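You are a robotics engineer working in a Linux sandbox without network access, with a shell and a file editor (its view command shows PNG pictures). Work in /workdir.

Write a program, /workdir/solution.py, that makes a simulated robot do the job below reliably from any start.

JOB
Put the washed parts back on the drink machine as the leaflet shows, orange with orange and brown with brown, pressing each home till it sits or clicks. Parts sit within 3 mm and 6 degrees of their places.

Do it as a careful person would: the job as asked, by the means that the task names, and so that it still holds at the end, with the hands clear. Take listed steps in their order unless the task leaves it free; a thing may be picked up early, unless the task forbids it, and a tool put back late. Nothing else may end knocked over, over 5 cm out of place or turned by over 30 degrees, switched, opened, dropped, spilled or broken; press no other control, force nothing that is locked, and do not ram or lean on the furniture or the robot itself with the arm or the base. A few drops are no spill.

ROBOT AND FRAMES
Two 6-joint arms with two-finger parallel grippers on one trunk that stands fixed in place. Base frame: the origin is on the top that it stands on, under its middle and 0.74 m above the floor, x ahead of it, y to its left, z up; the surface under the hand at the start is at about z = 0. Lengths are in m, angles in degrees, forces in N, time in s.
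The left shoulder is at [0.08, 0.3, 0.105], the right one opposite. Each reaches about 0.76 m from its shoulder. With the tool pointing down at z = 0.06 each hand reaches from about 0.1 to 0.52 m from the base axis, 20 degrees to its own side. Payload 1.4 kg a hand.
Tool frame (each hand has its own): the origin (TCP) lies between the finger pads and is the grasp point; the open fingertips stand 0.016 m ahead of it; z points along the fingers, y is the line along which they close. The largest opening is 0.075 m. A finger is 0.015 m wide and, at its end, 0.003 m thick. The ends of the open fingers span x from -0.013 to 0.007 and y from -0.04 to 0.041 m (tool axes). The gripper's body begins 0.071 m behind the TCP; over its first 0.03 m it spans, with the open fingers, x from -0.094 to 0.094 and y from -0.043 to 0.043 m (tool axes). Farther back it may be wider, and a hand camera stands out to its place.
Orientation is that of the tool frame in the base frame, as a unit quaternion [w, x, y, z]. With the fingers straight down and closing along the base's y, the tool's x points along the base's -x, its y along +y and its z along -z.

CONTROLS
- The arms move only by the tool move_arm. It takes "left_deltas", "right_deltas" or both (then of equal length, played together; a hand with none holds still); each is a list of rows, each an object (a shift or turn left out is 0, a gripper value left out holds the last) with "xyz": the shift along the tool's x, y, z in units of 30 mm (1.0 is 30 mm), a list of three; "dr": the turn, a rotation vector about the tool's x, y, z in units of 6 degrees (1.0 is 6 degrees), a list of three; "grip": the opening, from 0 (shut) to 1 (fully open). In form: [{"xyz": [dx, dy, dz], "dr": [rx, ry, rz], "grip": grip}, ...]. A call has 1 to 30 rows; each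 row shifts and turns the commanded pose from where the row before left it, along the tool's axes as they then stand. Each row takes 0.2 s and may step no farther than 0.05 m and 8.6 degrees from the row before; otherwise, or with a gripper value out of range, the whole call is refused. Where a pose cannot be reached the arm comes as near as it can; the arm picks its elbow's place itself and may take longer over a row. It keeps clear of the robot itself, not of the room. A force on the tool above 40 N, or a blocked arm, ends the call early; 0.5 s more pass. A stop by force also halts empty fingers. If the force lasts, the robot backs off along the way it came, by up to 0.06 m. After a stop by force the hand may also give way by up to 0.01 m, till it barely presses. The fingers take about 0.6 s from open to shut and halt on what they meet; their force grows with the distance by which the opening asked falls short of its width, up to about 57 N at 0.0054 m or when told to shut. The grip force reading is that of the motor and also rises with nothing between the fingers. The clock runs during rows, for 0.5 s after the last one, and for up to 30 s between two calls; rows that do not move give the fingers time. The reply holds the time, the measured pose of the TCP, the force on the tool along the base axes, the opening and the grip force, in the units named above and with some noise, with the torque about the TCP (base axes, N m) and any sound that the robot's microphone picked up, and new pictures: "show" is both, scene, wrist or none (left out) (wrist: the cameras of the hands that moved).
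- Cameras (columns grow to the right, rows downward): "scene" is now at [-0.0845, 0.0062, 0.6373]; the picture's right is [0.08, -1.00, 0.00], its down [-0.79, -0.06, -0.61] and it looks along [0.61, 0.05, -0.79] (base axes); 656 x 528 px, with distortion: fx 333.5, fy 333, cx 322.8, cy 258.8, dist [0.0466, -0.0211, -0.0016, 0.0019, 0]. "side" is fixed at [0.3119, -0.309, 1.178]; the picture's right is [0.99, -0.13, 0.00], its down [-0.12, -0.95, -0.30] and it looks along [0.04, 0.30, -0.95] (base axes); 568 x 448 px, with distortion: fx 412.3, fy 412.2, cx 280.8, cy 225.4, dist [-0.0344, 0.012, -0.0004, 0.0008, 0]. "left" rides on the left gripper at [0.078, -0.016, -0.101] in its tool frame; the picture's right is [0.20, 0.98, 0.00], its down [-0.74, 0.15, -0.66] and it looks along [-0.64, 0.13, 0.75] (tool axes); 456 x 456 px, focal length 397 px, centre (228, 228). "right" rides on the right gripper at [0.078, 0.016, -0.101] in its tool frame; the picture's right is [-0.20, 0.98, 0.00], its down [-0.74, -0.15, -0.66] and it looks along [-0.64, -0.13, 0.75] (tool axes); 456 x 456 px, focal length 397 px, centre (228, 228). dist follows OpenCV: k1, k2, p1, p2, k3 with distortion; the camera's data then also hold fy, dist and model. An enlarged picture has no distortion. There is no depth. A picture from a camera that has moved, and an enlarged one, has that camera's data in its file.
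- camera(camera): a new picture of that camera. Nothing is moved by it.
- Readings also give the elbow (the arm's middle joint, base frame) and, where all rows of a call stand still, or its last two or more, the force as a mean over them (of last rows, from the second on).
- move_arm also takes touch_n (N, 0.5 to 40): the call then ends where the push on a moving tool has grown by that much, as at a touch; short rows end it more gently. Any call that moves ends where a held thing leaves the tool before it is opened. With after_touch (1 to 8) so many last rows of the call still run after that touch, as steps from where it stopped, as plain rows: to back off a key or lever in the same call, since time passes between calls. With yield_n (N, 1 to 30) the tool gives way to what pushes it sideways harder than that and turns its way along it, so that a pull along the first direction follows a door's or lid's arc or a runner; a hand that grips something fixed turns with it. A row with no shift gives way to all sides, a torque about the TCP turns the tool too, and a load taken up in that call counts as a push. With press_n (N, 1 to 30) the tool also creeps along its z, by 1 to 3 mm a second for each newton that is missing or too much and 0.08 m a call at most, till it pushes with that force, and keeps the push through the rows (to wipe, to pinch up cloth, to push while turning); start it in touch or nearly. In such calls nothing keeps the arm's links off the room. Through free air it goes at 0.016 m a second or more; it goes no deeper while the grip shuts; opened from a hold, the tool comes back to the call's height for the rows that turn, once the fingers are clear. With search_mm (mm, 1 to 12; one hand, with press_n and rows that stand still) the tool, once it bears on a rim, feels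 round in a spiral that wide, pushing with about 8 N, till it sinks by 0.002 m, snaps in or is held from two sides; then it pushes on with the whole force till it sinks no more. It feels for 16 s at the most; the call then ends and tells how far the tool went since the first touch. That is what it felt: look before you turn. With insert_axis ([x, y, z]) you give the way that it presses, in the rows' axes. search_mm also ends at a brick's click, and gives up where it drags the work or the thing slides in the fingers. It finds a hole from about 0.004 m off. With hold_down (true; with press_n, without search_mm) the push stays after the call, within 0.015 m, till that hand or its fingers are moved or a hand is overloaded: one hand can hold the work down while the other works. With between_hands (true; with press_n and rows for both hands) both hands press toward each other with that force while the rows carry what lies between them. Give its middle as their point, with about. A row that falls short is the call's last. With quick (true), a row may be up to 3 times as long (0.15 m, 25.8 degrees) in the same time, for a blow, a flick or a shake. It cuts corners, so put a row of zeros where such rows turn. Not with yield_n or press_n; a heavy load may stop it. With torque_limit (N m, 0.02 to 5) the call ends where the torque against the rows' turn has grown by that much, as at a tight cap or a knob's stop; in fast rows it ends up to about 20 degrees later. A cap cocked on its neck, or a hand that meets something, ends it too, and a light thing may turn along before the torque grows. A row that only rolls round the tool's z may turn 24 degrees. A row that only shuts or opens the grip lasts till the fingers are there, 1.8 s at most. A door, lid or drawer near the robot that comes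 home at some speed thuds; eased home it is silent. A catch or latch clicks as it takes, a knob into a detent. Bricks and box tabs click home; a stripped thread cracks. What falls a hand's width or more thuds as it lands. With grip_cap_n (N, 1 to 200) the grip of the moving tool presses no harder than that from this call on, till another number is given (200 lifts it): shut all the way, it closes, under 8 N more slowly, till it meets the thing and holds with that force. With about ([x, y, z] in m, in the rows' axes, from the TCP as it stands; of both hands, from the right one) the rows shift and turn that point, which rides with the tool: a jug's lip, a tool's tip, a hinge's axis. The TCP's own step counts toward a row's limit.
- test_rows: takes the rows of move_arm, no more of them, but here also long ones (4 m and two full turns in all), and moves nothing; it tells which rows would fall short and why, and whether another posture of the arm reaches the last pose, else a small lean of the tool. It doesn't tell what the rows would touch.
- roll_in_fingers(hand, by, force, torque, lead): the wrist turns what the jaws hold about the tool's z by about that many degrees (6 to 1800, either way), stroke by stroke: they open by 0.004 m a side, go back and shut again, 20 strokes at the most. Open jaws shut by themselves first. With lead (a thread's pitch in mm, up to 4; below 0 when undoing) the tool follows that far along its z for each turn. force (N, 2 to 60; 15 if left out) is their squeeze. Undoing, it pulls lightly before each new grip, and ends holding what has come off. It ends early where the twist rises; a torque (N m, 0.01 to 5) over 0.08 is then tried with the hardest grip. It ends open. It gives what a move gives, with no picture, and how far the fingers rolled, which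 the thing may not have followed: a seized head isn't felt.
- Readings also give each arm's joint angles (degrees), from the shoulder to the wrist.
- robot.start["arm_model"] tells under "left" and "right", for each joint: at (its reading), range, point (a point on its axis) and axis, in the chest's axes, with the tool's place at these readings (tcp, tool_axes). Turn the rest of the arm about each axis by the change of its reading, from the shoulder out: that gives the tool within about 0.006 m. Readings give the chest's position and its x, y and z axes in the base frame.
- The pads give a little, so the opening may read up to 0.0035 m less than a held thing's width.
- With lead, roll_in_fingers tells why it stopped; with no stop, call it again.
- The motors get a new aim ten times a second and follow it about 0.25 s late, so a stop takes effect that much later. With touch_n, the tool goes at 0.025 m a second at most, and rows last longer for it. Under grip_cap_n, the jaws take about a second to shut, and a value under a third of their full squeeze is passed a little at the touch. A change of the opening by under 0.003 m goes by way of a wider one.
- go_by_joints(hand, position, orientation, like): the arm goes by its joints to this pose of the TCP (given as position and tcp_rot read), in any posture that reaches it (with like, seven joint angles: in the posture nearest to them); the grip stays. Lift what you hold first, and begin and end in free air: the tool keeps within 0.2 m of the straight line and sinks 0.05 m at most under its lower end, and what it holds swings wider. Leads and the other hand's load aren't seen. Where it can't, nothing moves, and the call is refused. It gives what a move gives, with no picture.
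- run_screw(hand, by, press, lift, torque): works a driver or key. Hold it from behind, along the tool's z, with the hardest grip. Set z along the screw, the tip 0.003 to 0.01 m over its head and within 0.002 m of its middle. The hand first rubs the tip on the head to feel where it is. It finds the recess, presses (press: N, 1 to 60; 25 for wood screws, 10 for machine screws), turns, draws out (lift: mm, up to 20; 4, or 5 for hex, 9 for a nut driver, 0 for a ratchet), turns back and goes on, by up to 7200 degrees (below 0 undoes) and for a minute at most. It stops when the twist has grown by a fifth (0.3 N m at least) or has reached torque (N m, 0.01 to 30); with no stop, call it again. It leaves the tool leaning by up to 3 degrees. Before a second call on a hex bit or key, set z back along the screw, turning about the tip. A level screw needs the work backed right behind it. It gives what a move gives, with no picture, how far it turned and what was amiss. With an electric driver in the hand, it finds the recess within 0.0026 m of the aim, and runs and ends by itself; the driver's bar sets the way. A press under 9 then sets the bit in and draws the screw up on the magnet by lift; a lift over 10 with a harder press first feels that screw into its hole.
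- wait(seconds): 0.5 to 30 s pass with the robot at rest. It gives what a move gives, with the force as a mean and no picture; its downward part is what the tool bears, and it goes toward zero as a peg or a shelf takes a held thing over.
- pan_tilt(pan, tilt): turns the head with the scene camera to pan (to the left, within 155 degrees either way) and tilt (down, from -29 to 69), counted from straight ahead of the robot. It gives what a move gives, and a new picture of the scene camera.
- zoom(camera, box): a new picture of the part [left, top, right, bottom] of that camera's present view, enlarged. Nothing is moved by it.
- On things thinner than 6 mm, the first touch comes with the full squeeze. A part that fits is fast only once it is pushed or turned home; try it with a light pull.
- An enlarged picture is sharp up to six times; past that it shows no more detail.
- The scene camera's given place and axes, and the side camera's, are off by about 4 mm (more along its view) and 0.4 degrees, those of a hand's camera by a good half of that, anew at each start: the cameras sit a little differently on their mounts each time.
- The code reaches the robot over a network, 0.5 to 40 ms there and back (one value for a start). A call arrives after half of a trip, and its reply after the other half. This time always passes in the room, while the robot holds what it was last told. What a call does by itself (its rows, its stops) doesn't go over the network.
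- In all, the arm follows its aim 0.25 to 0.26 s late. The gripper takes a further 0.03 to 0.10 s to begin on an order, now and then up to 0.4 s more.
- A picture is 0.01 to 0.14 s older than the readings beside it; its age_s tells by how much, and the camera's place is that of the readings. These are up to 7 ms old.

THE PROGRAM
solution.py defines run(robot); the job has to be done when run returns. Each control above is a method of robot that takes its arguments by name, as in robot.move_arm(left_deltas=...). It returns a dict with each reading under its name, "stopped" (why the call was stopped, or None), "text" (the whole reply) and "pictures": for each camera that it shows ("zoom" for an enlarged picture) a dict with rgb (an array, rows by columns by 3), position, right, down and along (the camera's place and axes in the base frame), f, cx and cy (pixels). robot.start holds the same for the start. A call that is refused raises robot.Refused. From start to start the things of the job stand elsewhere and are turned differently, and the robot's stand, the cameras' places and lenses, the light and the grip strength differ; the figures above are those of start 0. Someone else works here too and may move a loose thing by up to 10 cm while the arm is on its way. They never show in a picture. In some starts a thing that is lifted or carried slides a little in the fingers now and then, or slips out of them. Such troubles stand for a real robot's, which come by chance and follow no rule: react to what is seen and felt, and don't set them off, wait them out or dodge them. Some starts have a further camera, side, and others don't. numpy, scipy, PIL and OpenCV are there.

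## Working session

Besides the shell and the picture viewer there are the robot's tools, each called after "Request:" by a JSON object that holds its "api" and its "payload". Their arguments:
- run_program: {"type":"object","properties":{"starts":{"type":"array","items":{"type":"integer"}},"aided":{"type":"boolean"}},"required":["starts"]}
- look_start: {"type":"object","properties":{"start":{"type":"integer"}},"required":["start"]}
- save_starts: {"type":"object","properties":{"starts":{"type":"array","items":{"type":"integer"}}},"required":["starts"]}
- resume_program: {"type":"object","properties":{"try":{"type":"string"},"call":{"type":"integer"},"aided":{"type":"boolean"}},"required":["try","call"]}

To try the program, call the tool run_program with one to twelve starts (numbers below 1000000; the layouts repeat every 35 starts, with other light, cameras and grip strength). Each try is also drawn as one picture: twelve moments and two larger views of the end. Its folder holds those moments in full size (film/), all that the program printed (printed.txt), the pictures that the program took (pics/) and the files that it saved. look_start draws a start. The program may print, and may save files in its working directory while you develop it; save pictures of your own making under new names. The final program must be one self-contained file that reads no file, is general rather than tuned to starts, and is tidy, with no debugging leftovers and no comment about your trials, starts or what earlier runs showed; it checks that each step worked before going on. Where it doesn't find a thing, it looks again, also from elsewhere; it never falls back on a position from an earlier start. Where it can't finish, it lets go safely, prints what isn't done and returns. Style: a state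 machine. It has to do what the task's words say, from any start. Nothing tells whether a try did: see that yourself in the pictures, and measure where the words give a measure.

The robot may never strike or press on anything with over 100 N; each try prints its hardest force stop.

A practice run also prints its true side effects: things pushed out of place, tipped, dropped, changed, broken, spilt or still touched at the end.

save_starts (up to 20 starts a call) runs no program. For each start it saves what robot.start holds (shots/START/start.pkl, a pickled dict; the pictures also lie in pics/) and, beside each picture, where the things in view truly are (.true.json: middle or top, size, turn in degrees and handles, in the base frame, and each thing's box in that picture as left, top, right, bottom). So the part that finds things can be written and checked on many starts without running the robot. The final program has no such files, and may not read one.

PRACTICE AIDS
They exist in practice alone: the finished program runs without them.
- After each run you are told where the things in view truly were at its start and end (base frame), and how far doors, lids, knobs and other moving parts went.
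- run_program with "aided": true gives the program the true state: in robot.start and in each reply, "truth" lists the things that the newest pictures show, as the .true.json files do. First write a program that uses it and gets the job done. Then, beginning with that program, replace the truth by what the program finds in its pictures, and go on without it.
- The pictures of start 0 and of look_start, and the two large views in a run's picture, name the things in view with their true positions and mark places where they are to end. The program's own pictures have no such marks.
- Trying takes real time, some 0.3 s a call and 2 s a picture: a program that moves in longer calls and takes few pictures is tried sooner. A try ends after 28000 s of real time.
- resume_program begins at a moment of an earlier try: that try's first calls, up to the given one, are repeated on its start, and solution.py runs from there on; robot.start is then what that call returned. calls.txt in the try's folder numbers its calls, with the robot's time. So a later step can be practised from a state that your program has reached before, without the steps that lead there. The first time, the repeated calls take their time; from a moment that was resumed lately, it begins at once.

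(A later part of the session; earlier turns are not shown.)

Request:
{"api": "run_program", "payload": {"starts": [5,6,7,8,9,10,11,12], "aided": true}}

```text
start 5: the program ran to its end; ended at 2503 s after 1511 calls; force stops 0; side effects: none; picture: runs/024_start5/film.png
truly, at the start (base frame, m): mixing funnel middle [0.222, 0.303, 0.028], turned -89.0 degrees; steam trap middle [0.228, 0.22, 0.016], turned -89.0 degrees; auger middle [0.362, 0.241, 0.023], turned -89.0 degrees; mixing funnel middle [0.289, -0.258, 0.028], turned -83.0 degrees; steam trap middle [0.283, -0.175, 0.016], turned -83.0 degrees; auger middle [0.42, -0.178, 0.023], turned -83.0 degrees; drip pan middle [0.502, 0.307, 0.017], turned -89.0 degrees; drip grille middle [0.57, -0.255, 0.019], turned -83.0 degrees; front panel middle [0.44, -0.135, 0.036], turned 7.0 degrees; outlet nozzle middle [0.221, 0.37, 0.025], turned -89.0 degrees; orange canister middle [0.362, 0.314, 0.048], turned -89.0 degrees; powder chute middle [0.222, 0.443, 0.03], turned -89.0 degrees; canister lid middle [0.366, 0.411, 0.019], turned -89.0 degrees; outlet nozzle middle [0.297, -0.324, 0.025], turned -83.0 degrees; cocoa canister middle [0.429, -0.25, 0.048], turned -83.0 degrees; powder chute middle [0.308, -0.396, 0.03], turned -83.0 degrees
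truly, at the end (base frame, m): mixing funnel middle [0.289, 0.09, 0.148], turned -14.0 degrees; steam trap middle [0.29, 0.091, 0.168], turned -140.0 degrees; auger middle [0.366, 0.09, 0.195], turned -90.0 degrees; mixing funnel middle [0.289, -0.01, 0.148], turned -150.0 degrees; steam trap middle [0.29, -0.01, 0.168], turned -150.0 degrees; auger middle [0.363, -0.01, 0.196], turned -91.0 degrees; drip pan middle [0.278, 0.04, 0.017], turned -90.0 degrees; drip grille middle [0.277, 0.04, 0.03], turned -90.0 degrees; front panel middle [0.251, 0.04, 0.153], turned -90.0 degrees; outlet nozzle middle [0.289, 0.09, 0.121], turned 165.0 degrees; orange canister middle [0.375, 0.09, 0.212], turned -90.0 degrees; powder chute middle [0.305, 0.09, 0.202], turned -90.0 degrees; canister lid middle [0.365, 0.411, 0.019], turned -89.0 degrees; outlet nozzle middle [0.289, -0.01, 0.121], turned 1.0 degrees; cocoa canister middle [0.375, -0.01, 0.212], turned -90.0 degrees; powder chute middle [0.305, -0.01, 0.202], turned -91.0 degrees
Not done: right auger (it does not sit in its place), left chute, right chute, left lid, right lid, panel
Not done: left lid (it does not go in), right lid, panel
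Not done: right lid (it does not go in), panel

start 6: the program ran to its end; ended at 1276 s after 845 calls; force stops 0; side effects: none; picture: runs/024_start6/film.png
truly, at the start (base frame, m): mixing funnel middle [0.262, 0.3, 0.028], turned -91.0 degrees; steam trap middle [0.265, 0.217, 0.016], turned -91.0 degrees; auger middle [0.401, 0.234, 0.023], turned -91.0 degrees; mixing funnel middle [0.281, -0.23, 0.028], turned -94.0 degrees; steam trap middle [0.291, -0.148, 0.016], turned -94.0 degrees; auger middle [0.425, -0.176, 0.023], turned -94.0 degrees; drip pan middle [0.542, 0.296, 0.017], turned -91.0 degrees; drip grille middle [0.558, -0.28, 0.019], turned -94.0 degrees; front panel middle [0.452, -0.138, 0.036], turned -4.0 degrees; outlet nozzle middle [0.264, 0.367, 0.025], turned -91.0 degrees; orange canister middle [0.402, 0.307, 0.048], turned -91.0 degrees; powder chute middle [0.267, 0.44, 0.03], turned -91.0 degrees; canister lid middle [0.409, 0.404, 0.019], turned -91.0 degrees; outlet nozzle middle [0.277, -0.297, 0.025], turned -94.0 degrees; cocoa canister middle [0.42, -0.249, 0.048], turned -94.0 degrees; powder chute middle [0.274, -0.37, 0.03], turned -94.0 degrees
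truly, at the end (base frame, m): mixing funnel middle [0.262, 0.3, 0.028], turned -91.0 degrees; steam trap middle [0.265, 0.217, 0.016], turned -91.0 degrees; auger middle [0.365, 0.09, 0.196], turned -91.0 degrees; mixing funnel middle [0.289, -0.01, 0.148], turned -164.0 degrees; steam trap middle [0.288, -0.011, 0.168], turned -165.0 degrees; auger middle [0.359, -0.01, 0.195], turned -90.0 degrees; drip pan middle [0.278, 0.041, 0.017], turned -90.0 degrees; drip grille middle [0.278, 0.041, 0.03], turned -90.0 degrees; front panel middle [0.453, -0.138, 0.036], turned -4.0 degrees; outlet nozzle middle [0.263, 0.367, 0.025], turned -91.0 degrees; orange canister middle [0.375, 0.09, 0.212], turned -90.0 degrees; powder chute middle [0.305, 0.09, 0.202], turned -90.0 degrees; canister lid middle [0.409, 0.405, 0.019], turned -91.0 degrees; outlet nozzle middle [0.289, -0.01, 0.121], turned -91.0 degrees; cocoa canister middle [0.375, -0.01, 0.212], turned -90.0 degrees; powder chute middle [0.274, -0.37, 0.03], turned -94.0 degrees
Not done: left nozzle (the pose is out of reach), right nozzle, left funnel, right funnel, left trap, right trap, left canister, right canister, left auger, right auger, left chute, right chute, left lid, right lid, panel
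Not done: right auger (no grip reaches it), left chute, right chute, left lid, right lid, panel
Not done: right chute (the pose is out of reach), left lid, right lid, panel
Not done: left lid (it found no way there; nothing moved), right lid, panel
Not done: right lid (it found no way there; nothing moved), panel
Not done: panel (it found no way there; nothing moved)

start 7: the program ran to its end; ended at 2579 s after 1474 calls; force stops 0; side effects: none; picture: runs/024_start7/film.png
truly, at the start (base frame, m): mixing funnel middle [0.255, 0.289, 0.028], turned -88.0 degrees; steam trap middle [0.263, 0.207, 0.016], turned -88.0 degrees; auger middle [0.397, 0.232, 0.023], turned -88.0 degrees; mixing funnel middle [0.295, -0.255, 0.028], turned -83.0 degrees; steam trap middle [0.29, -0.172, 0.016], turned -83.0 degrees; auger middle [0.426, -0.176, 0.023], turned -83.0 degrees; drip pan middle [0.535, 0.302, 0.017], turned -88.0 degrees; drip grille middle [0.577, -0.253, 0.019], turned -83.0 degrees; front panel middle [0.447, -0.133, 0.036], turned 7.0 degrees; outlet nozzle middle [0.253, 0.356, 0.025], turned -88.0 degrees; orange canister middle [0.394, 0.306, 0.048], turned -87.0 degrees; powder chute middle [0.252, 0.429, 0.03], turned -88.0 degrees; canister lid middle [0.396, 0.402, 0.019], turned -88.0 degrees; outlet nozzle middle [0.303, -0.321, 0.025], turned -83.0 degrees; cocoa canister middle [0.435, -0.248, 0.048], turned -83.0 degrees; powder chute middle [0.314, -0.394, 0.03], turned -83.0 degrees
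truly, at the end (base frame, m): mixing funnel middle [0.289, 0.09, 0.148], turned -15.0 degrees; steam trap middle [0.289, 0.089, 0.168], turned -30.0 degrees; auger middle [0.365, 0.09, 0.195], turned -90.0 degrees; mixing funnel middle [0.289, -0.01, 0.148], turned -148.0 degrees; steam trap middle [0.29, -0.01, 0.168], turned -149.0 degrees; auger middle [0.359, -0.011, 0.195], turned -90.0 degrees; drip pan middle [0.278, 0.041, 0.017], turned -90.0 degrees; drip grille middle [0.564, -0.291, 0.019], turned -83.0 degrees; front panel middle [0.251, 0.04, 0.153], turned -90.0 degrees; outlet nozzle middle [0.289, 0.09, 0.121], turned 165.0 degrees; orange canister middle [0.375, 0.09, 0.212], turned -90.0 degrees; powder chute middle [0.305, 0.09, 0.202], turned -90.0 degrees; canister lid middle [0.396, 0.403, 0.019], turned -88.0 degrees; cocoa canister middle [0.375, -0.01, 0.212], turned -90.0 degrees; powder chute middle [0.305, -0.01, 0.202], turned -90.0 degrees; canister lid middle [0.453, -0.343, 0.019], turned -83.0 degrees
Not done: grille (no grip reaches it), left nozzle, right nozzle, left funnel, right funnel, left trap, right trap, left canister, right canister, left auger, right auger, left chute, right chute, left lid, right lid, panel
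Not done: right auger (it does not sit in its place), left chute, right chute, left lid, right lid, panel
Not done: left lid (it does not go in), right lid, panel
Not done: right lid (it does not go in), panel

start 8: the program ran to its end; ended at 2144 s after 1265 calls; force stops 0; side effects: none; picture: runs/024_start8/film.png
truly, at the start (base frame, m): mixing funnel middle [0.286, 0.291, 0.028], turned -90.0 degrees; steam trap middle [0.29, 0.208, 0.016], turned -90.0 degrees; auger middle [0.425, 0.228, 0.023], turned -90.0 degrees; mixing funnel middle [0.205, -0.246, 0.028], turned -90.0 degrees; steam trap middle [0.21, -0.163, 0.016], turned -90.0 degrees; auger middle [0.345, -0.184, 0.023], turned -90.0 degrees; drip pan middle [0.566, 0.292, 0.017], turned -90.0 degrees; drip grille middle [0.485, -0.279, 0.019], turned -90.0 degrees; front panel middle [0.37, -0.144, 0.036], turned 0.0 degrees; outlet nozzle middle [0.286, 0.358, 0.025], turned -90.0 degrees; orange canister middle [0.423, 0.302, 0.048], turned -90.0 degrees; powder chute middle [0.288, 0.431, 0.03], turned -90.0 degrees; canister lid middle [0.431, 0.398, 0.019], turned -90.0 degrees; outlet nozzle middle [0.204, -0.313, 0.025], turned -90.0 degrees; cocoa canister middle [0.345, -0.257, 0.048], turned -90.0 degrees; powder chute middle [0.206, -0.386, 0.03], turned -90.0 degrees
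truly, at the end (base frame, m): mixing funnel middle [0.289, 0.09, 0.148], turned -32.0 degrees; steam trap middle [0.289, 0.09, 0.168], turned -31.0 degrees; auger middle [0.365, 0.089, 0.195], turned -90.0 degrees; mixing funnel middle [0.289, -0.01, 0.148], turned -168.0 degrees; steam trap middle [0.289, -0.01, 0.168], turned -45.0 degrees; auger middle [0.365, -0.011, 0.195], turned -90.0 degrees; drip pan middle [0.277, 0.04, 0.017], turned -90.0 degrees; drip grille middle [0.276, 0.041, 0.03], turned -90.0 degrees; front panel middle [0.251, 0.04, 0.153], turned -90.0 degrees; outlet nozzle middle [0.289, 0.09, 0.121], turned 165.0 degrees; orange canister middle [0.375, 0.09, 0.212], turned -90.0 degrees; powder chute middle [0.305, 0.09, 0.202], turned -90.0 degrees; canister lid middle [0.43, 0.399, 0.019], turned -90.0 degrees; outlet nozzle middle [0.289, -0.01, 0.121], turned 0.0 degrees; cocoa canister middle [0.375, -0.01, 0.212], turned -90.0 degrees; powder chute middle [0.305, -0.01, 0.202], turned -91.0 degrees
Not done: left lid (it does not go in), right lid, panel
Not done: right lid (it does not go in), panel

start 9: the program ran to its end; ended at 2624 s after 1444 calls; force stops 0; side effects: none; picture: runs/024_start9/film.png
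truly, at the start (base frame, m): mixing funnel middle [0.26, 0.293, 0.028], turned -89.0 degrees; steam trap middle [0.266, 0.21, 0.016], turned -89.0 degrees; auger middle [0.401, 0.233, 0.023], turned -89.0 degrees; mixing funnel middle [0.212, -0.227, 0.028], turned -91.0 degrees; steam trap middle [0.218, -0.144, 0.016], turned -91.0 degrees; auger middle [0.353, -0.166, 0.023], turned -91.0 degrees; drip pan middle [0.54, 0.301, 0.017], turned -89.0 degrees; drip grille middle [0.491, -0.263, 0.019], turned -91.0 degrees; front panel middle [0.378, -0.126, 0.036], turned -1.0 degrees; outlet nozzle middle [0.258, 0.36, 0.025], turned -89.0 degrees; orange canister middle [0.399, 0.306, 0.048], turned -89.0 degrees; powder chute middle [0.259, 0.433, 0.03], turned -89.0 degrees; canister lid middle [0.402, 0.403, 0.019], turned -89.0 degrees; outlet nozzle middle [0.211, -0.294, 0.025], turned -91.0 degrees; cocoa canister middle [0.351, -0.239, 0.048], turned -91.0 degrees; powder chute middle [0.211, -0.367, 0.03], turned -91.0 degrees
truly, at the end (base frame, m): mixing funnel middle [0.289, 0.09, 0.148], turned -75.0 degrees; steam trap middle [0.267, 0.21, 0.016], turned -89.0 degrees; auger middle [0.364, 0.09, 0.195], turned -90.0 degrees; mixing funnel middle [0.289, -0.01, 0.148], turned -165.0 degrees; steam trap middle [0.289, -0.009, 0.168], turned -44.0 degrees; auger middle [0.359, -0.01, 0.195], turned -90.0 degrees; drip pan middle [0.277, 0.039, 0.017], turned -90.0 degrees; drip grille middle [0.097, 0.111, 0.011], turned 0.0 degrees; front panel middle [0.251, 0.04, 0.153], turned -90.0 degrees; outlet nozzle middle [0.289, 0.09, 0.121], turned 165.0 degrees; orange canister middle [0.375, 0.09, 0.212], turned -90.0 degrees; powder chute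 middle [0.305, 0.09, 0.202], turned -90.0 degrees; canister lid middle [0.402, 0.404, 0.019], turned -89.0 degrees; outlet nozzle middle [0.289, -0.01, 0.121], turned -150.0 degrees; cocoa canister middle [0.375, -0.01, 0.212], turned -90.0 degrees; powder chute middle [0.305, -0.01, 0.202], turned -90.0 degrees
Not done: grille (no grip reaches it), left nozzle, right nozzle, left funnel, right funnel, left trap, right trap, left canister, right canister, left auger, right auger, left chute, right chute, left lid, right lid, panel
Not done: left trap (no grip reaches it), right trap, left canister, right canister, left auger, right auger, left chute, right chute, left lid, right lid, panel
Not done: left auger (it does not sit in its place), right auger, left chute, right chute, left lid, right lid, panel
Not done: right auger (it does not sit in its place), left chute, right chute, left lid, right lid, panel
Not done: left lid (it does not go in), right lid, panel
Not done: right lid (it does not go in), panel

start 10: the program ran to its end; ended at 2393 s after 1474 calls; force stops 0; side effects: none; picture: runs/024_start10/film.png
truly, at the start (base frame, m): mixing funnel middle [0.29, 0.303, 0.028], turned -92.0 degrees; steam trap middle [0.293, 0.22, 0.016], turned -92.0 degrees; auger middle [0.429, 0.237, 0.023], turned -92.0 degrees; mixing funnel middle [0.191, -0.231, 0.028], turned -90.0 degrees; steam trap middle [0.196, -0.148, 0.016], turned -90.0 degrees; auger middle [0.331, -0.168, 0.023], turned -90.0 degrees; drip pan middle [0.57, 0.298, 0.017], turned -92.0 degrees; drip grille middle [0.471, -0.262, 0.019], turned -90.0 degrees; front panel middle [0.356, -0.127, 0.036], turned 0.0 degrees; outlet nozzle middle [0.292,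 0.37, 0.025], turned -92.0 degrees; orange canister middle [0.431, 0.31, 0.048], turned -92.0 degrees; powder chute middle [0.296, 0.443, 0.03], turned -92.0 degrees; canister lid middle [0.438, 0.406, 0.019], turned -92.0 degrees; outlet nozzle middle [0.191, -0.298, 0.025], turned -90.0 degrees; cocoa canister middle [0.331, -0.241, 0.048], turned -90.0 degrees; powder chute middle [0.193, -0.371, 0.03], turned -90.0 degrees
truly, at the end (base frame, m): mixing funnel middle [0.289, 0.09, 0.148], turned -44.0 degrees; steam trap middle [0.289, 0.09, 0.168], turned -29.0 degrees; auger middle [0.358, 0.09, 0.195], turned -90.0 degrees; mixing funnel middle [0.191, -0.231, 0.028], turned -90.0 degrees; steam trap middle [0.195, -0.148, 0.016], turned -90.0 degrees; auger middle [0.365, -0.01, 0.195], turned -90.0 degrees; drip pan middle [0.277, 0.04, 0.017], turned -90.0 degrees; drip grille middle [0.471, -0.262, 0.019], turned -90.0 degrees; front panel middle [0.251, 0.04, 0.153], turned -90.0 degrees; outlet nozzle middle [0.289, 0.09, 0.121], turned 166.0 degrees; orange canister middle [0.375, 0.09, 0.212], turned -90.0 degrees; powder chute middle [0.305, 0.09, 0.202], turned -90.0 degrees; canister lid middle [0.437, 0.406, 0.019], turned -92.0 degrees; outlet nozzle middle [0.195, -0.301, 0.038], turned -56.0 degrees; cocoa canister middle [0.375, -0.01, 0.212], turned -90.0 degrees; powder chute middle [0.305, -0.01, 0.202], turned -90.0 degrees
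Not done: grille (no grip reaches it), left nozzle, right nozzle, left funnel, right funnel, left trap, right trap, left canister, right canister, left auger, right auger, left chute, right chute, left lid, right lid, panel
Not done: right nozzle (the pose is out of reach), left funnel, right funnel, left trap, right trap, left canister, right canister, left auger, right auger, left chute, right chute, left lid, right lid, panel
Not done: left auger (it does not sit in its place), right auger, left chute, right chute, left lid, right lid, panel
Not done: left lid (it does not go in), right lid, panel
Not done: right lid (it does not go in), panel

start 11: the program ran to its end; ended at 2197 s after 1313 calls; force stops 0; side effects: none; picture: runs/024_start11/film.png
truly, at the start (base frame, m): mixing funnel middle [0.26, 0.288, 0.028], turned -90.0 degrees; steam trap middle [0.265, 0.205, 0.016], turned -90.0 degrees; auger middle [0.4, 0.225, 0.023], turned -90.0 degrees; mixing funnel middle [0.28, -0.241, 0.028], turned -94.0 degrees; steam trap middle [0.291, -0.158, 0.016], turned -94.0 degrees; auger middle [0.424, -0.188, 0.023], turned -94.0 degrees; drip pan middle [0.54, 0.29, 0.017], turned -90.0 degrees; drip grille middle [0.557, -0.294, 0.019], turned -94.0 degrees; front panel middle [0.452, -0.15, 0.036], turned -4.0 degrees; outlet nozzle middle [0.26, 0.355, 0.025], turned -90.0 degrees; orange canister middle [0.4, 0.298, 0.048], turned -90.0 degrees; powder chute middle [0.262, 0.428, 0.03], turned -90.0 degrees; canister lid middle [0.405, 0.395, 0.019], turned -90.0 degrees; outlet nozzle middle [0.275, -0.307, 0.025], turned -94.0 degrees; cocoa canister middle [0.419, -0.261, 0.048], turned -94.0 degrees; powder chute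 middle [0.272, -0.38, 0.03], turned -94.0 degrees
truly, at the end (base frame, m): mixing funnel middle [0.289, 0.09, 0.148], turned -39.0 degrees; steam trap middle [0.288, 0.09, 0.168], turned -32.0 degrees; auger middle [0.365, 0.09, 0.195], turned -90.0 degrees; mixing funnel middle [0.289, -0.01, 0.148], turned -165.0 degrees; steam trap middle [0.289, -0.009, 0.168], turned -51.0 degrees; auger middle [0.365, -0.01, 0.195], turned 91.0 degrees; drip pan middle [0.277, 0.041, 0.017], turned -90.0 degrees; drip grille middle [0.277, 0.04, 0.03], turned -90.0 degrees; front panel middle [0.251, 0.04, 0.153], turned -90.0 degrees; outlet nozzle middle [0.289, 0.09, 0.121], turned 165.0 degrees; orange canister middle [0.375, 0.09, 0.212], turned -90.0 degrees; powder chute middle [0.305, 0.09, 0.202], turned -90.0 degrees; canister lid middle [0.405, 0.396, 0.019], turned -90.0 degrees; outlet nozzle middle [0.289, -0.01, 0.121], turned -150.0 degrees; cocoa canister middle [0.375, -0.01, 0.212], turned -90.0 degrees; powder chute middle [0.272, -0.381, 0.03], turned -94.0 degrees
Not done: right chute (the pose is out of reach), left lid, right lid, panel
Not done: left lid (it does not go in), right lid, panel
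Not done: right lid (it does not go in), panel

start 12: the program ran to its end; ended at 2294 s after 1344 calls; force stops 0; side effects: none; picture: runs/024_start12/film.png
truly, at the start (base frame, m): mixing funnel middle [0.276, 0.301, 0.028], turned -91.0 degrees; steam trap middle [0.279, 0.218, 0.016], turned -91.0 degrees; auger middle [0.414, 0.235, 0.023], turned -91.0 degrees; mixing funnel middle [0.28, -0.223, 0.028], turned -89.0 degrees; steam trap middle [0.283, -0.14, 0.016], turned -89.0 degrees; auger middle [0.419, -0.157, 0.023], turned -89.0 degrees; drip pan middle [0.556, 0.297, 0.017], turned -91.0 degrees; drip grille middle [0.561, -0.249, 0.019], turned -89.0 degrees; front panel middle [0.443, -0.117, 0.036], turned 1.0 degrees; outlet nozzle middle [0.277, 0.368, 0.025], turned -91.0 degrees; orange canister middle [0.416, 0.308, 0.048], turned -91.0 degrees; powder chute middle [0.281, 0.441, 0.03], turned -91.0 degrees; canister lid middle [0.423, 0.405, 0.019], turned -91.0 degrees; outlet nozzle middle [0.281, -0.29, 0.025], turned -89.0 degrees; cocoa canister middle [0.42, -0.23, 0.048], turned -89.0 degrees; powder chute middle [0.285, -0.363, 0.03], turned -89.0 degrees
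truly, at the end (base frame, m): mixing funnel middle [0.289, 0.09, 0.148], turned -44.0 degrees; steam trap middle [0.29, 0.09, 0.168], turned -15.0 degrees; auger middle [0.365, 0.09, 0.195], turned -91.0 degrees; mixing funnel middle [0.289, -0.01, 0.148], turned -166.0 degrees; steam trap middle [0.288, -0.01, 0.168], turned -161.0 degrees; auger middle [0.363, -0.01, 0.196], turned -90.0 degrees; drip pan middle [0.277, 0.04, 0.017], turned -90.0 degrees; drip grille middle [0.278, 0.04, 0.03], turned -90.0 degrees; front panel middle [0.251, 0.04, 0.153], turned -90.0 degrees; outlet nozzle middle [0.289, 0.09, 0.121], turned 165.0 degrees; orange canister middle [0.375, 0.09, 0.212], turned -90.0 degrees; powder chute middle [0.305, 0.09, 0.202], turned -90.0 degrees; canister lid middle [0.42, 0.403, 0.019], turned -91.0 degrees; outlet nozzle middle [0.289, -0.01, 0.121], turned -149.0 degrees; cocoa canister middle [0.375, -0.01, 0.212], turned -90.0 degrees; powder chute middle [0.305, -0.01, 0.202], turned -90.0 degrees
Not done: right auger (it does not sit in its place), left chute, right chute, left lid, right lid, panel
Not done: left lid (it does not go in), right lid, panel
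Not done: right lid (it does not go in), panel
```

```bash
cd /workdir && python3 dev/stat.py 024 | sed -e 's/=r//g' | cut -c1-900
```

```text
024_start10 2392s pan@0 P[x]?P[x]?P^[DROP]?PDP^caeprS^ | gril@122 P[x]?[x]?[x]?[x]?[x]?[x]?[x]B | Lnoz@175 P[x]?=*r | Rnoz@216 P[x]?Pc[x]c[x]c[x]c[x]c[x]c[x]B | Lfun@281  | Ltra@322 P[x]?P^caepr | Lcan@371 =*r | Rcan@401 =*r | Laug@443 Pcae^p^rS^[x]S^[x]S^[x]S^[x]S^[x]S^[x]B | Raug@627 S^[x]S^[x]S^[x]S^[x]S^[x]S | Lchu@799 Pcaeaep*r | Rchu@844 PDPcaeaep*r | Llid@905 Pcaeaeaeae[x]aeaeaeae[x]aeaeaeae[x]aeaeaeae[x]..x]aeaeaeae[x]B | Rlid@1167 P^DPcaeaeaeae[x]aeaeaeae[x]aeaeaeae[x]aeaeaeae..x]aeaeaeae[x]B | pane@1434 
024_start11 2197s pan@0 S | gril@63 P^DP[x]? | pan@122 S^ | gril@135  | Lnoz@138 =*r | Rnoz@167 =*r | Lfun@196 Pcaeaepr | Rfun@236  | Ltra@269  | Rtra@301 P^[x]? | Lcan@343 =*r | Rcan@374 =*r | Laug@405 Pca^eprS^[x]S^[x]S^[x]S^[x]S | Raug@557 Pc[DROP]?P^caeprS^[x]S | Lchu@660 Pcaeaep*r | Rchu@704 P[x]?P[x]?P[x]?P[x]?P[x]?P[x]B | Llid@774 Pcaeaeaeae[x]aeaeaeae[x]aeaeaeae[x]aeaeaeae[x]..x]aeaeaeae[x]B | Rlid@1023 Pcaeaeaeae[x]aeaeaeae[x]aeaeaeae[x]aeaeaeae[x]..x]aeaeaeae[x]B | pane@1264 P^caepr
024_start12 2293s pan@0 P[x]?P^caeprS | gril@88 PD | pan@134 S^ | gril@147  | Lnoz@150 =*r | Rnoz@179 P[x]?=*r | Lfun@218  | Rfun@249  | Ltra@282  | Rtra@313 P^caepr | Lcan@347 =*r | Rcan@378 =*r | Laug@409 =^rS^[x]S | Raug@488 Pc^aeprS^[x]S^[x]S^[x]S^[x]S^[x]S^[x]B | Lchu@665 P^caeaep*r | Rchu@721 Pcaeae*pr | Llid@777 Pcaeaeaeae[x]aeaeaeae[x]aeaeaeae[x]aeaeaeae[x]..x]aeaeaeae[x]B | Rlid@1032 Pcaeaeaeae[x]aeaeaeae[x]aeaeaeae[x]aeaeaeae[x]..x]aeaeaeae[x]B | pane@1306 
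024_start5 2503s pan@0 Pcaeaea^eprS | gril@93 P^DP[x]?=[x]pr | pan@179 S^ | gril@193 ^[x]Ppr | pan@226 S^ | gril@240  | Lnoz@243 =*r | Rnoz@271 =*r | Lfun@307  | Rfun@338  | Ltra@370 P^[x]? | Rtra@417  | Lcan@455 =*r | Rcan@485 =*r | Laug@516 Pcaeae^prS[x]S | Raug@615 S^[x]S^[x]S^[x]S^[x]S^[x]S^[x]B | Lchu@797 Pcaeaep*<pop>r | Rchu@839 Pcaeaeaeaeaep*r | Llid@944 Pca*eaeaeae[x]aeaeaeae[x]aeaeaeae[x]aeaeaeae[x..x]aeaeaeae[x]B | Rlid@1207 Pcaeaeaeae[x]aeaeaeae[x]aeaeaeae[x]aeaeaeae[x]..x]aeaeaeae[x]B | pane@1473 
024_start6 1276s pan@0 P[x]?P^caeprS | gril@79 P^DP[x]? | pan@146 S^ | gril@161  | Lnoz@164 Pc[x]c[x]c[x]c[x]c[x]c[x]B | Rnoz@217 =*r | Rfun@247  | Rtra@279  | Lcan@312 =*r | Rcan@342 =*r | Laug@377 =[x]p[x]prS^[x]S^[x]S^[x]S^[x]S | Raug@560 Pc^aeprS^[x]S^[x]S^[x][x][x][x][x][x][x]B | Lchu@689 Pcaeaep*r | Rchu@728 P[x][x][x][x][x][x][x]B | Llid@755 Pc[x]c[x]c[x]c[x]c[x]c[x]B | Rlid@780 P[x][x][x][x][x][x][x]B | pane@793 Pc[x]c[x]c[x]c[x]c[x]c[x]B[x]
024_start7 2578s pan@0 S | gril@74 P[x]?[x]?[x]?[x]?[x]?[x]?[x]B | Lnoz@135 =*r | Rnoz@166 P^caep*r | Lfun@194 Pcaeaepr | Rfun@237 P[x]?P^caeaepr | Ltra@303  | Rtra@339  | Lcan@373 Pcaeaep*r | Rcan@414 P[x]?P^caep*r | Laug@470 Pca^ep^rS^[x]S^[x]S^[x]S | Raug@603 Pc^a^eprS^[x]S^[x]S^[x]S^[x]S^[x]S^[x]B | Lchu@782 P[x]?Pcaeaep*r | Rchu@839 Pcaeaep*r | Llid@879 Pcaeaeaeae[x]aeaeaeae[x]aeaeaeae[x]aeaeaeae[x]..x]aeaeaeae[x]B | Rlid@1156 Pcaeaeaeae[x]aeaeaeae[x]aeaeaeae[x]aeaeaeae[x]..x]aeaeaeae[x]B | pane@1420 =[x]pr
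024_start8 2143s pan@0 P[x]?P^caeprS | gril@74 PD | pan@119 S^ | gril@132  | Lnoz@135 =*r | Rnoz@165 P[x]?=*r | Lfun@206  | Rfun@238  | Ltra@269  | Rtra@301  | Lcan@334 =*r | Rcan@364 =*r | Laug@408 Pca^eprS^[x]S | Raug@486 Pca^^eprS^[x]S^^[x]S^[x]S | Lchu@613 Pcaeaep*r | Rchu@662 PDPcaeaep*r | Llid@724 Pcaeaeaeae[x]aeaeaeae[x]aeaeaeae[x]aeaeaeae[x]..x]aeaeaeae[x]B | Rlid@980 Pcaeaeaeae[x]aeaeaeae[x]aeaeaeae[x]aeaeaeae[x]..x]aeaeaeae[x]B | pane@1229 
024_start9 2624s pan@0 S | gril@77 PD[DROP]?[x]?[x]?[x]?[x]?[x]?[x]B | Lnoz@147 =*r | Rnoz@180 =*r | Lfun@209  | Rfun@242  | Ltra@276 [x]?[x]?[x]?[x]?[x]?[x]B | Rtra@317  | Lcan@350 =*r | Rcan@380 =*r | Laug@411 =^rS^[x]S^[x]S^[x]S^[x]S^[x]S^[x]B | Raug@595 Pca^eprS^[x]S[x]S^[x]S[x]S^[x]S^[x]B | Lchu@783 Pcaeaeaep*r | Rchu@836 PDPcaeaep*r | Llid@900 Pcaeaeaeae[x]aeaeaeae[x]aeaeaeae[x]aeaeaeae[x]..x]aeaeaeae[x]B | Rlid@1155 Pcaeaeaeae[x]aeaeaeae[x]aeaeaeae[x]aeaeaeae[x]..x]aeaeaeae[x]B | pane@1405 
```

```bash
cd /workdir && cat lg; grep -n "== .* left lid" runs/024_start8/log.txt | head -12 | cut -c1-150; W=220 ./lr 024_start8 724 775 | cut -c1-220
```

```text
#!/bin/bash
# lg RUN [all]: compact log
f=$(ls -d /workdir/runs/$1*|head -1)/log.txt
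if [ -n "$2" ]; then pat='^         '; else pat='^         |  \. [lr] [0-9]+ +t .*/[0-9]+ *$'; fi
grep -vE "$pat" $f | sed -e 's/delta \[[^]]*\]//' -e 's/  */ /g' -e 's/\[ /[/g' -e 's/ [0-9.]*s *$//' -e 's/\.\([] ]\)/\1/g' -e 's/-0\([] ]\)/0\1/g' | cut -c1-${W:-200}
906:[724 2663s] == plan left lid
907:[724 2663s] == pick left lid grasp left 2.3 [ -7.   0.  29.   0. 140.   0.] False
915:[729 2674s] == lift left lid
919:[731 2677s] == carry left lid
926:[737 2699s] == align left lid
931:[742 2712s] == enter left lid
935:[746 2737s] == align left lid
940:[751 2759s] == enter left lid
944:[755 2784s] == align left lid
948:[759 2809s] == enter left lid
952:[763 2832s] == align left lid
956:[767 2852s] == enter left lid
724 look r+ 0.75 hand [0 0.4 -0.6 -0.1 0 0 ] subj 0.70 [-0.2 0.5 1.7 0 0.3 -0.1] AT [-0.2 0.5 1.7 0 0.3 -0.1] 5.3s TRUE off [0 0 2] yaw -91.0 tilt 0 ERR [0.2 0.1 0 ] 
724 == plan left lid
724 == pick left lid grasp left 2.3 [-7 0 29 0 140 0] False
726 look l 0.74 hand [0.4 0.1 0.5 0.1 0 0 ] subj 0.51 [1 0.8 0 0 0 0 ] 1.0s TRUE off [41 308 -238] yaw -90.0 tilt 0 ERR [1.2 0.8 -1.2] 
729 look l 0.68 hand [-0.3 0 0.1 0 0 0 ] subj 0.53 [0.2 1.4 0.1 0.4 0 -0.3] 0.8s TRUE off [42 309 -238] yaw -90.0 tilt 0 ERR [0.2 1.1 -1.1] 
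729 == lift left lid
731 look l 0.71 hand [0.1 0 0 0 0 0 ] subj 0.70 [0.1 -0.3 0 0.1 -0.2 0.2] 0.6s TRUE off [39 308 -210] yaw -90.0 tilt 1 ERR [0.9 0.1 -0.2] 
731 == carry left lid
733 look r 0.73 hand [0.1 1 -0.4 -0.2 0 0 ]
737 look l+ 0.77 hand [0.2 -0.4 0.4 0.1 0.1 0.3] subj 0.66 [-0.6 0.1 0.1 0.1 0.1 0.3] AT [1.5 -3.9 22.1 -4.2 -3.2 -0.5] 9.4s TRUE off [0 -3 23] yaw -91.0 tilt 6 ERR [0.8 0.2 -0.6] 
737 == align left lid
742 look l+ 0.75 hand [0.6 -0.9 0.1 0.1 0.1 0.1] subj 0.63 [0.1 0 -0.1 0.3 0 0.1] AT [2.6 -3.7 11.7 -4.5 -3.4 0 ] 5.1s TRUE off [1 -3 12] yaw -90.0 tilt 6 ERR [1 0.5 -0.1] 
742 == enter left lid
746 look l+ 0.76 hand [-1.1 1.6 -0.1 -0.2 -0.1 -0.2] subj 0.61 [-0.2 -0.1 0 -0.1 0.1 -0.1] AT [-3.1 5.5 7.6 -1.1 -1.5 0.6] 13.7s TRUE off [-4 6 8] yaw -89.0 tilt 3 ERR [0.6 0.1 -0.1] 
746 == align left lid
751 look l+ 0.76 hand [0.3 0.3 0.3 -0.1 0.1 0.1] subj 0.64 [0.1 0 0.1 0 -0.1 0 ] AT [3.3 -3.1 10.9 -5 -3.3 0.1] 9.9s TRUE off [2 -2 11] yaw -90.0 tilt 7 ERR [0.7 0.2 0.1] 
751 == enter left lid
755 look l+ 0.76 hand [-0.2 0.2 -0.1 0 0 0 ] subj 0.60 [-0.3 -0.2 0 -0.1 0.2 0 ] AT [-4.8 3.5 7.7 -1.5 -1.2 0.2] 11.2s TRUE off [-6 4 8] yaw -90.0 tilt 3 ERR [0.9 0.1 0 ] 
755 == align left lid
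759 look l+ 0.76 hand [0 0 0.2 0 0 0 ] subj 0.66 [0.2 0.2 0.1 0.1 -0.1 0.1] AT [2.3 -2.5 14.6 -4.9 -3.9 -0.1] 15.5s TRUE off [1 -2 15] yaw -91.0 tilt 7 ERR [0.6 0.7 -0.1] 
759 == enter left lid
763 look l+ 0.75 hand [-0.5 0.3 -0.1 0 -0.1 -0.1] subj 0.63 [-0.1 -0.1 -0.2 0 0.2 0 ] AT [-0.9 0.3 5.7 -1.7 -1.7 0.1] 7.5s TRUE off [-2 1 6] yaw -90.0 tilt 3 ERR [0.7 0 0 ] 
763 == align left lid
767 look l+ 0.77 hand [0.5 0 0.2 0 0.1 0.1] subj 0.63 [0.4 -0.1 0 -0.2 -0.2 0 ] AT [3.5 -4.3 11.2 -5 -3.5 -0.2] 9.3s TRUE off [2 -3 12] yaw -91.0 tilt 7 ERR [0.8 -0.1 -0.5] 
767 == enter left lid
771 look l+ 0.76 hand [0 0 0.3 0 0 0 ] subj 0.60 [-0.5 -0.1 0.2 0 0.1 0 ] AT [-3.5 2.4 7.4 -1.2 -1 0.2] 8.5s TRUE off [-4 3 8] yaw -90.0 tilt 2 ERR [0.2 0 -0.3] 
771 TROUBLE Trouble('it does not go in') ['enter']
772 == recover left lid
775 look l+ 0.76 hand [0 0 0 0 0 0] subj 0.59 [-0.7 -0.1 0 0 -0.4 -0.1] AT [-4.7 2.3 7.3 -1.1 -1.3 0 ] 8.4s TRUE off [-5 3 8] yaw -90.0 tilt 2 ERR [0 -0.1 -0.4] 
775 == align left lid
```

```bash
cd /workdir && python3 - <<'EOF'
import cv2,numpy as np,glob
d='runs/024_start8/'
ims=[cv2.imread(d+f) for f in ('p745zoom.png','p762zoom.png')]
print([i.shape for i in ims])
cv2.imwrite('/tmp/a.png',np.hstack([cv2.resize(i[::-1,::-1],None,fx=1.6,fy=1.6,interpolation=cv2.INTER_CUBIC) for i in ims]))
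EOF
for s in 5 7 9 10 11 12; do ./lg 024_start$s | grep -A1 "== enter .* lid" | grep -o "AT \[[^]]*\]" | awk 'NR%5==1' | tr '\n' ' ' | sed 's/AT //g' | cut -c1-330; echo; done
```

```text
[(456, 456, 3), (456, 456, 3)]
[-5.6 6.7 8 -1.1 -2 0.3] [-9.3 3.3 7.4 -0.9 -1.2 -0.3] [-5.8 3 8.5 -1 -2.5 -0.3] [-7.8 4.3 8.1 -1.1 -1.6 0.1] [-5 5.3 8.2 -1.3 -2.2 -0.6] [-5.8 -6.9 7.3 0.9 -0.9 0.1] [-5.7 -7.4 7.1 1 -1 0.3] [-4.5 -6.4 7.4 1.5 -1.2 0.1] [-6.4 -8.4 7.3 1.2 -1.3 0.2] [-8.5 -8.5 7.3 1 -0.8 0.2] 

[-2.8 5.1 7.3 -1 -1.3 0.3] [-8.3 4.2 7.6 -1.4 -1 0.2] [-5.7 3.3 7.8 -1.3 -1.4 0.2] [-5.2 3.8 8.1 -1.2 -2.1 0 ] [-1.5 1.9 8.6 -1.9 -2.1 0.1] [-6.5 -7.3 8 0.9 -0.9 0.1] [-4 -7.1 6.9 1.1 -0.8 0.2] [-5.7 -7.6 7.3 1.1 -0.8 0.1] [-6.7 -7.3 8.1 1.2 -0.7 0.1] [-6.7 -7 7.1 1.2 -1 0.1] 

[-4.7 6.4 6.9 -0.4 -1.3 0.4] [-0.7 0.7 6.3 -1.1 -2.6 0.5] [-7.4 2.1 7.7 -1 -1.5 -0.1] [-2.1 1.3 8.2 -1.4 -2.1 0.1] [-1 0.2 6.3 -1.5 -1.7 -0.1] [-5.1 -6.1 7.6 1 -1.2 0.2] [-2.5 -6.7 7.2 0.9 -0.9 0.2] [-4.5 -7.9 8 0.7 -1.5 0.1] [-6.1 -8.7 8.4 0.9 -1.1 0.1] [-7.6 -7.8 7.2 0.8 -1.2 0.2] 

[-3.2 3 7.8 -1.6 -1.4 0.2] [-5.7 0.8 7.6 -0.8 -1.3 -0.2] [-5.3 1.2 8.4 -1.8 -1.8 -0.1] [-6.6 3.1 7.7 -1 -1.5 -0.4] [-5.6 3.4 7.7 -1.1 -1.5 -0.4] [-5.9 -5.5 7.1 1.2 -1 0.3] [-2.9 -7.4 7.1 1.4 -0.9 0.1] [-5.6 -6.9 6.8 1.4 -0.6 0.6] [-5.3 -7.8 7.5 1.7 -1.3 0 ] [-8 -6.2 7.1 1.4 -0.8 0.4] 

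[-1 0.4 6.3 -2 -1.8 0.3] [-0.8 0.5 6.6 -1.3 -2.6 0.5] [-0.8 0.5 6.1 -1.8 -2.4 0.3] [-6.7 6.2 7.4 -0.7 -1.2 0.1] [-1 0.2 6.2 -1.9 -1.9 0.1] [-6 -6.4 6.9 1 -0.9 0.1] [-5.3 -6.8 7 1.5 -0.6 0 ] [-4.5 -7 7 1.2 -1 0.1] [-6.8 -7.5 7.1 1 -1 0.2] [-7 -7.1 7.3 1.6 -1.2 0 ] 

[-3.2 4.1 8.5 -1.3 -2 0.6] [-8.5 2.2 7.6 -0.8 -1.4 0 ] [-5.5 2.5 7.7 -0.5 -1.5 -0.1] [-4.3 2.1 7.9 -0.7 -1.6 -0.1] [-5.6 5.5 8 -0.5 -1.9 -0.3] [-7.1 -4.9 9.3 1.4 -0.9 0.5] [-4.9 -7.1 8.9 1.8 -0.7 0.1] [-6 -6.7 6.9 1.5 -0.6 0.3] [-7.5 -5.7 7 1.6 -0.6 0.4] [-9.9 -8.3 8.7 1.3 -0.7 0.2] 
```

View /tmp/a.png

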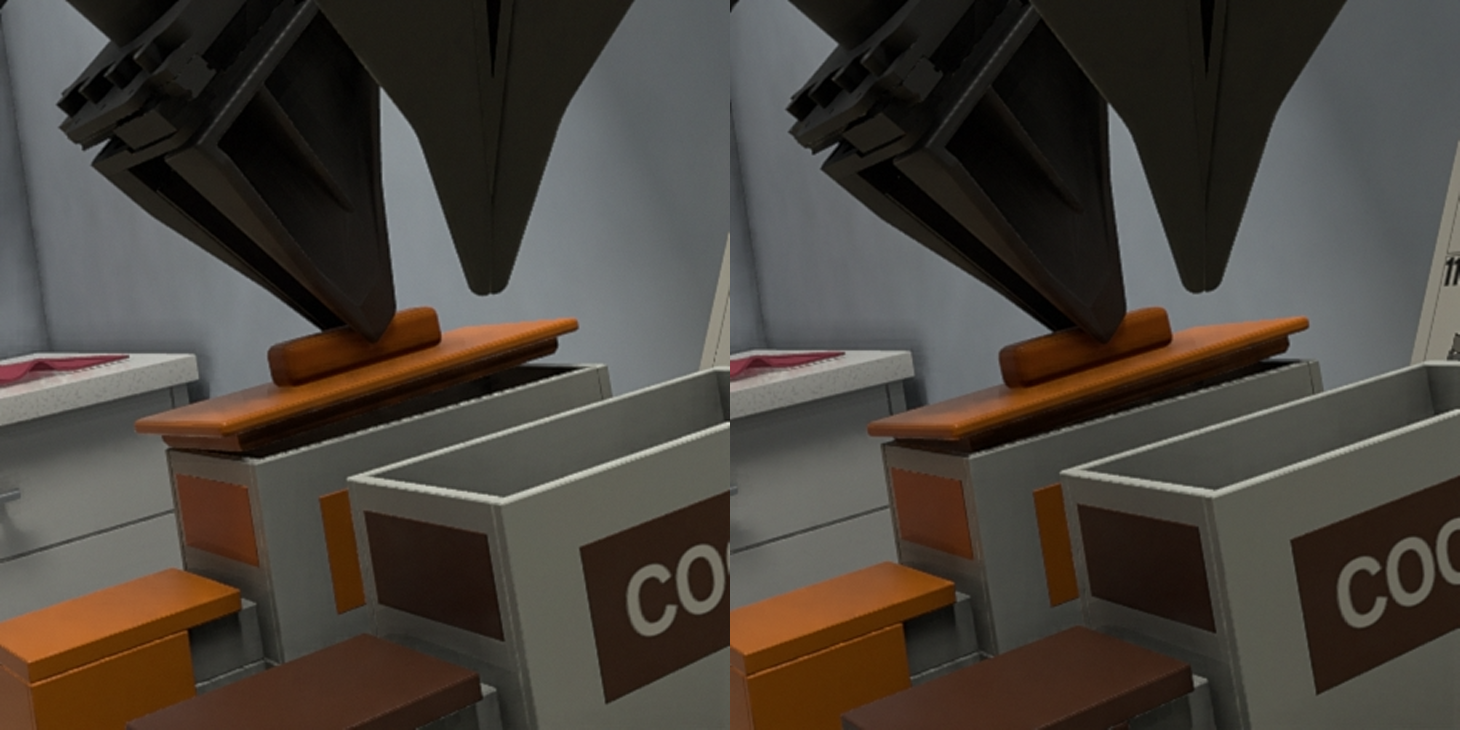

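```bash
cd /workdir && for s in 1 2 3 4; do ./lg 023_start$s | awk '/== .* lid/{on=1} /== .*(panel|chute)/{on=0} on' | grep -E "== (align|enter|press|release|pick)|AT \[|heard" | sed -e 's/.*== \([a-z]*\).*/\1/' -e 's/.*AT \(\[[^]]*\]\).*/\1/' -e 's/.*heard: \([a-z]*\).*/<\1>/' | tr '\n' ' ' | sed -e 's/align /\na/g' -e 's/enter /e/g' | cut -c1-170 | head -24; echo; echo ---; done
```

```text
---
pick [0 -1.2 18.1 0.5 0.1 -0.5] 
a[-1.6 0.3 5.9 0.6 0.1 -0.2] [1.4 0.1 7.8 0.1 -0.4 0 ] [2.3 1.2 10.3 0.1 -0.5 0.3] e[-1.4 -7.3 8.4 -2.5 -1.7 -0.8] 
a[0.6 4.1 10.4 0.4 -0.1 0.8] [-1.9 0.5 7.4 0.3 0.4 0 ] [2.5 1.2 7.4 -0.1 -0.6 0.2] e[-2.2 -9.4 8.4 -2.1 -1.7 -0.8] 
a[1.9 0.2 6.9 -0.2 0.2 0.2] [0.9 0.2 8.1 -0.1 -0.2 -0.1] e[1.3 -1 6.1 -0.7 -1.7 0.8] 
a[1.5 0.2 8.7 -0.5 -0.8 0 ] [-0.2 0.6 7.4 0 -0.4 0 ] e[3.4 -1.7 6.6 -1.1 -1.9 0.1] 
a[-0.9 -1.3 7.7 0.2 -0.4 -0.3] [-0.4 -0.5 8.7 0.1 -0.3 -0.1] e[3.1 0.3 6.4 -1.6 -1.6 0.2] [3.3 0.1 6.5 -2 -1.8 0.3] 
a[-1 0.1 7.8 0.6 -0.3 -0.2] e[1.6 0.5 6.7 -2.1 -0.9 0.9] [1.9 0.4 6.5 -2.2 -1.3 0.8] 
a[2 0 6.8 0.3 0.1 0 ] [-1.8 -0.8 7.6 0.1 0 -0.3] [0.6 0.7 8.3 -0.1 -0.2 0.2] e[2.3 -3.6 7.1 -1.2 -1.9 -0.4] [2.1 -3.3 7.2 -1.7 -1.9 -0.2] 
a[0.4 1 6.5 0.3 0.1 0.2] e[1.2 -4.3 7.4 -1.3 -1.7 -0.9] pick [-1.4 1.9 22.1 0.5 -0.2 0.3] 
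a[-1.1 0.6 6.4 0.3 0.1 -0.1] e[2.9 0.1 3.3 0.4 -1 0.3] 
a[-1.9 0.4 8.3 0 0.5 -0.3] [0 0.1 6.9 -0.2 0.2 0.2] e[4.1 2.1 6.9 1.6 -2.2 -0.2] 
a[2.3 0 9.6 0.4 0 -0.6] [0.2 0.2 7.4 -0.3 -0.1 0.1] e<snap> [0.2 2.7 6.7 2.4 -1 -0.2] 
a[1.4 0.3 10 0.2 -0.1 0.2] [-1.5 -0.1 8.1 0 0.3 0.1] [-0.6 0.2 6.6 -0.2 0 0 ] e[1.6 -0.1 2.5 1 -0.5 0.3] press release [-0.6 -1 0.9 -0.3 0 -0.1] [-3 -5.1 5.4 -0.5 0 0.3] 

---
pick pick pick pick pick pick [-0.9 -3.1 18.8 -0.2 0.6 -0.4] 
a[1.4 0 6.3 0 -0.4 0 ] [0.1 0.1 8.5 0.2 0 -0.1] e[1 -0.7 4.5 0.8 -1.2 0 ] 
a[-0.1 0.3 7.9 -0.2 -0.2 0 ] e[-0.6 -0.6 4.1 1.8 -0.1 0.3] 
a[0 0.2 7.3 0.2 0.1 0 ] e[-0.2 -2.2 4.5 0.5 -0.8 -0.2] 
a[0.8 -0.3 6.7 -1 -0.1 0 ] e[2.9 3.3 7.4 2.6 -1.2 -0.2] 
a[-0.7 -0.3 7.8 0.1 0.3 0 ] e[1.4 -1.5 8 0.5 -1.7 -0.1] [1.7 -0.9 9.2 1 -1.8 0 ] 
a[-0.3 0.4 7.9 -0.4 0.3 0.1] e[-0.6 -1 5.1 1.6 -0.3 0 ] [-0.6 -0.2 4.8 1.6 -0.7 0.2] 
a[0.9 0 7.1 0.1 0.1 -0.2] e[0.9 -0.3 6 0.7 -1.4 -0.1] [0.2 -0.3 5.2 0.5 -1.3 0.1] 
a[0.1 0 6 -0.3 0.1 -0.1] e[-1.9 0.6 3.8 1.1 -0.4 0.5] 

---
pick [-5.2 -4.7 16 1.1 0.7 -0.6] 
a<snap> [-0.5 1.7 5.1 0.5 0.8 0.5] [-0.1 -1.8 8.2 -0.4 -0.1 -0.3] [-0.4 -0.5 7.4 -0.2 0.1 -0.2] e[0.9 0.3 1.5 -0.4 -0.8 0.2] press release [0.9 0.6 0.3 0.1 0.1 -0.1] [0.9
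a[1.2 -1.3 8.5 0.2 0.2 -0.4] [0.5 1.7 6.2 -0.4 0.2 0.6] [0.3 -0.6 7.4 -0.2 0.3 -0.9] e[1.9 3.4 5 1.2 -0.9 0.5] 
a[0.2 -0.3 9.5 0.3 0 0.1] e[0 -0.2 5.1 -0.1 -1.2 0 ] 
a[0.8 -1.3 8.5 0.4 0 -0.1] [0 0.2 6 -0.4 0.4 -0.2] e[0.7 -0.5 2.3 1 -0.1 0.2] press <snap> release [1.2 0.1 -0.2 -0.1 0.6 0 ] [1.2 0.1 -0.2 -0.1 0.6 0 ] 

---
```

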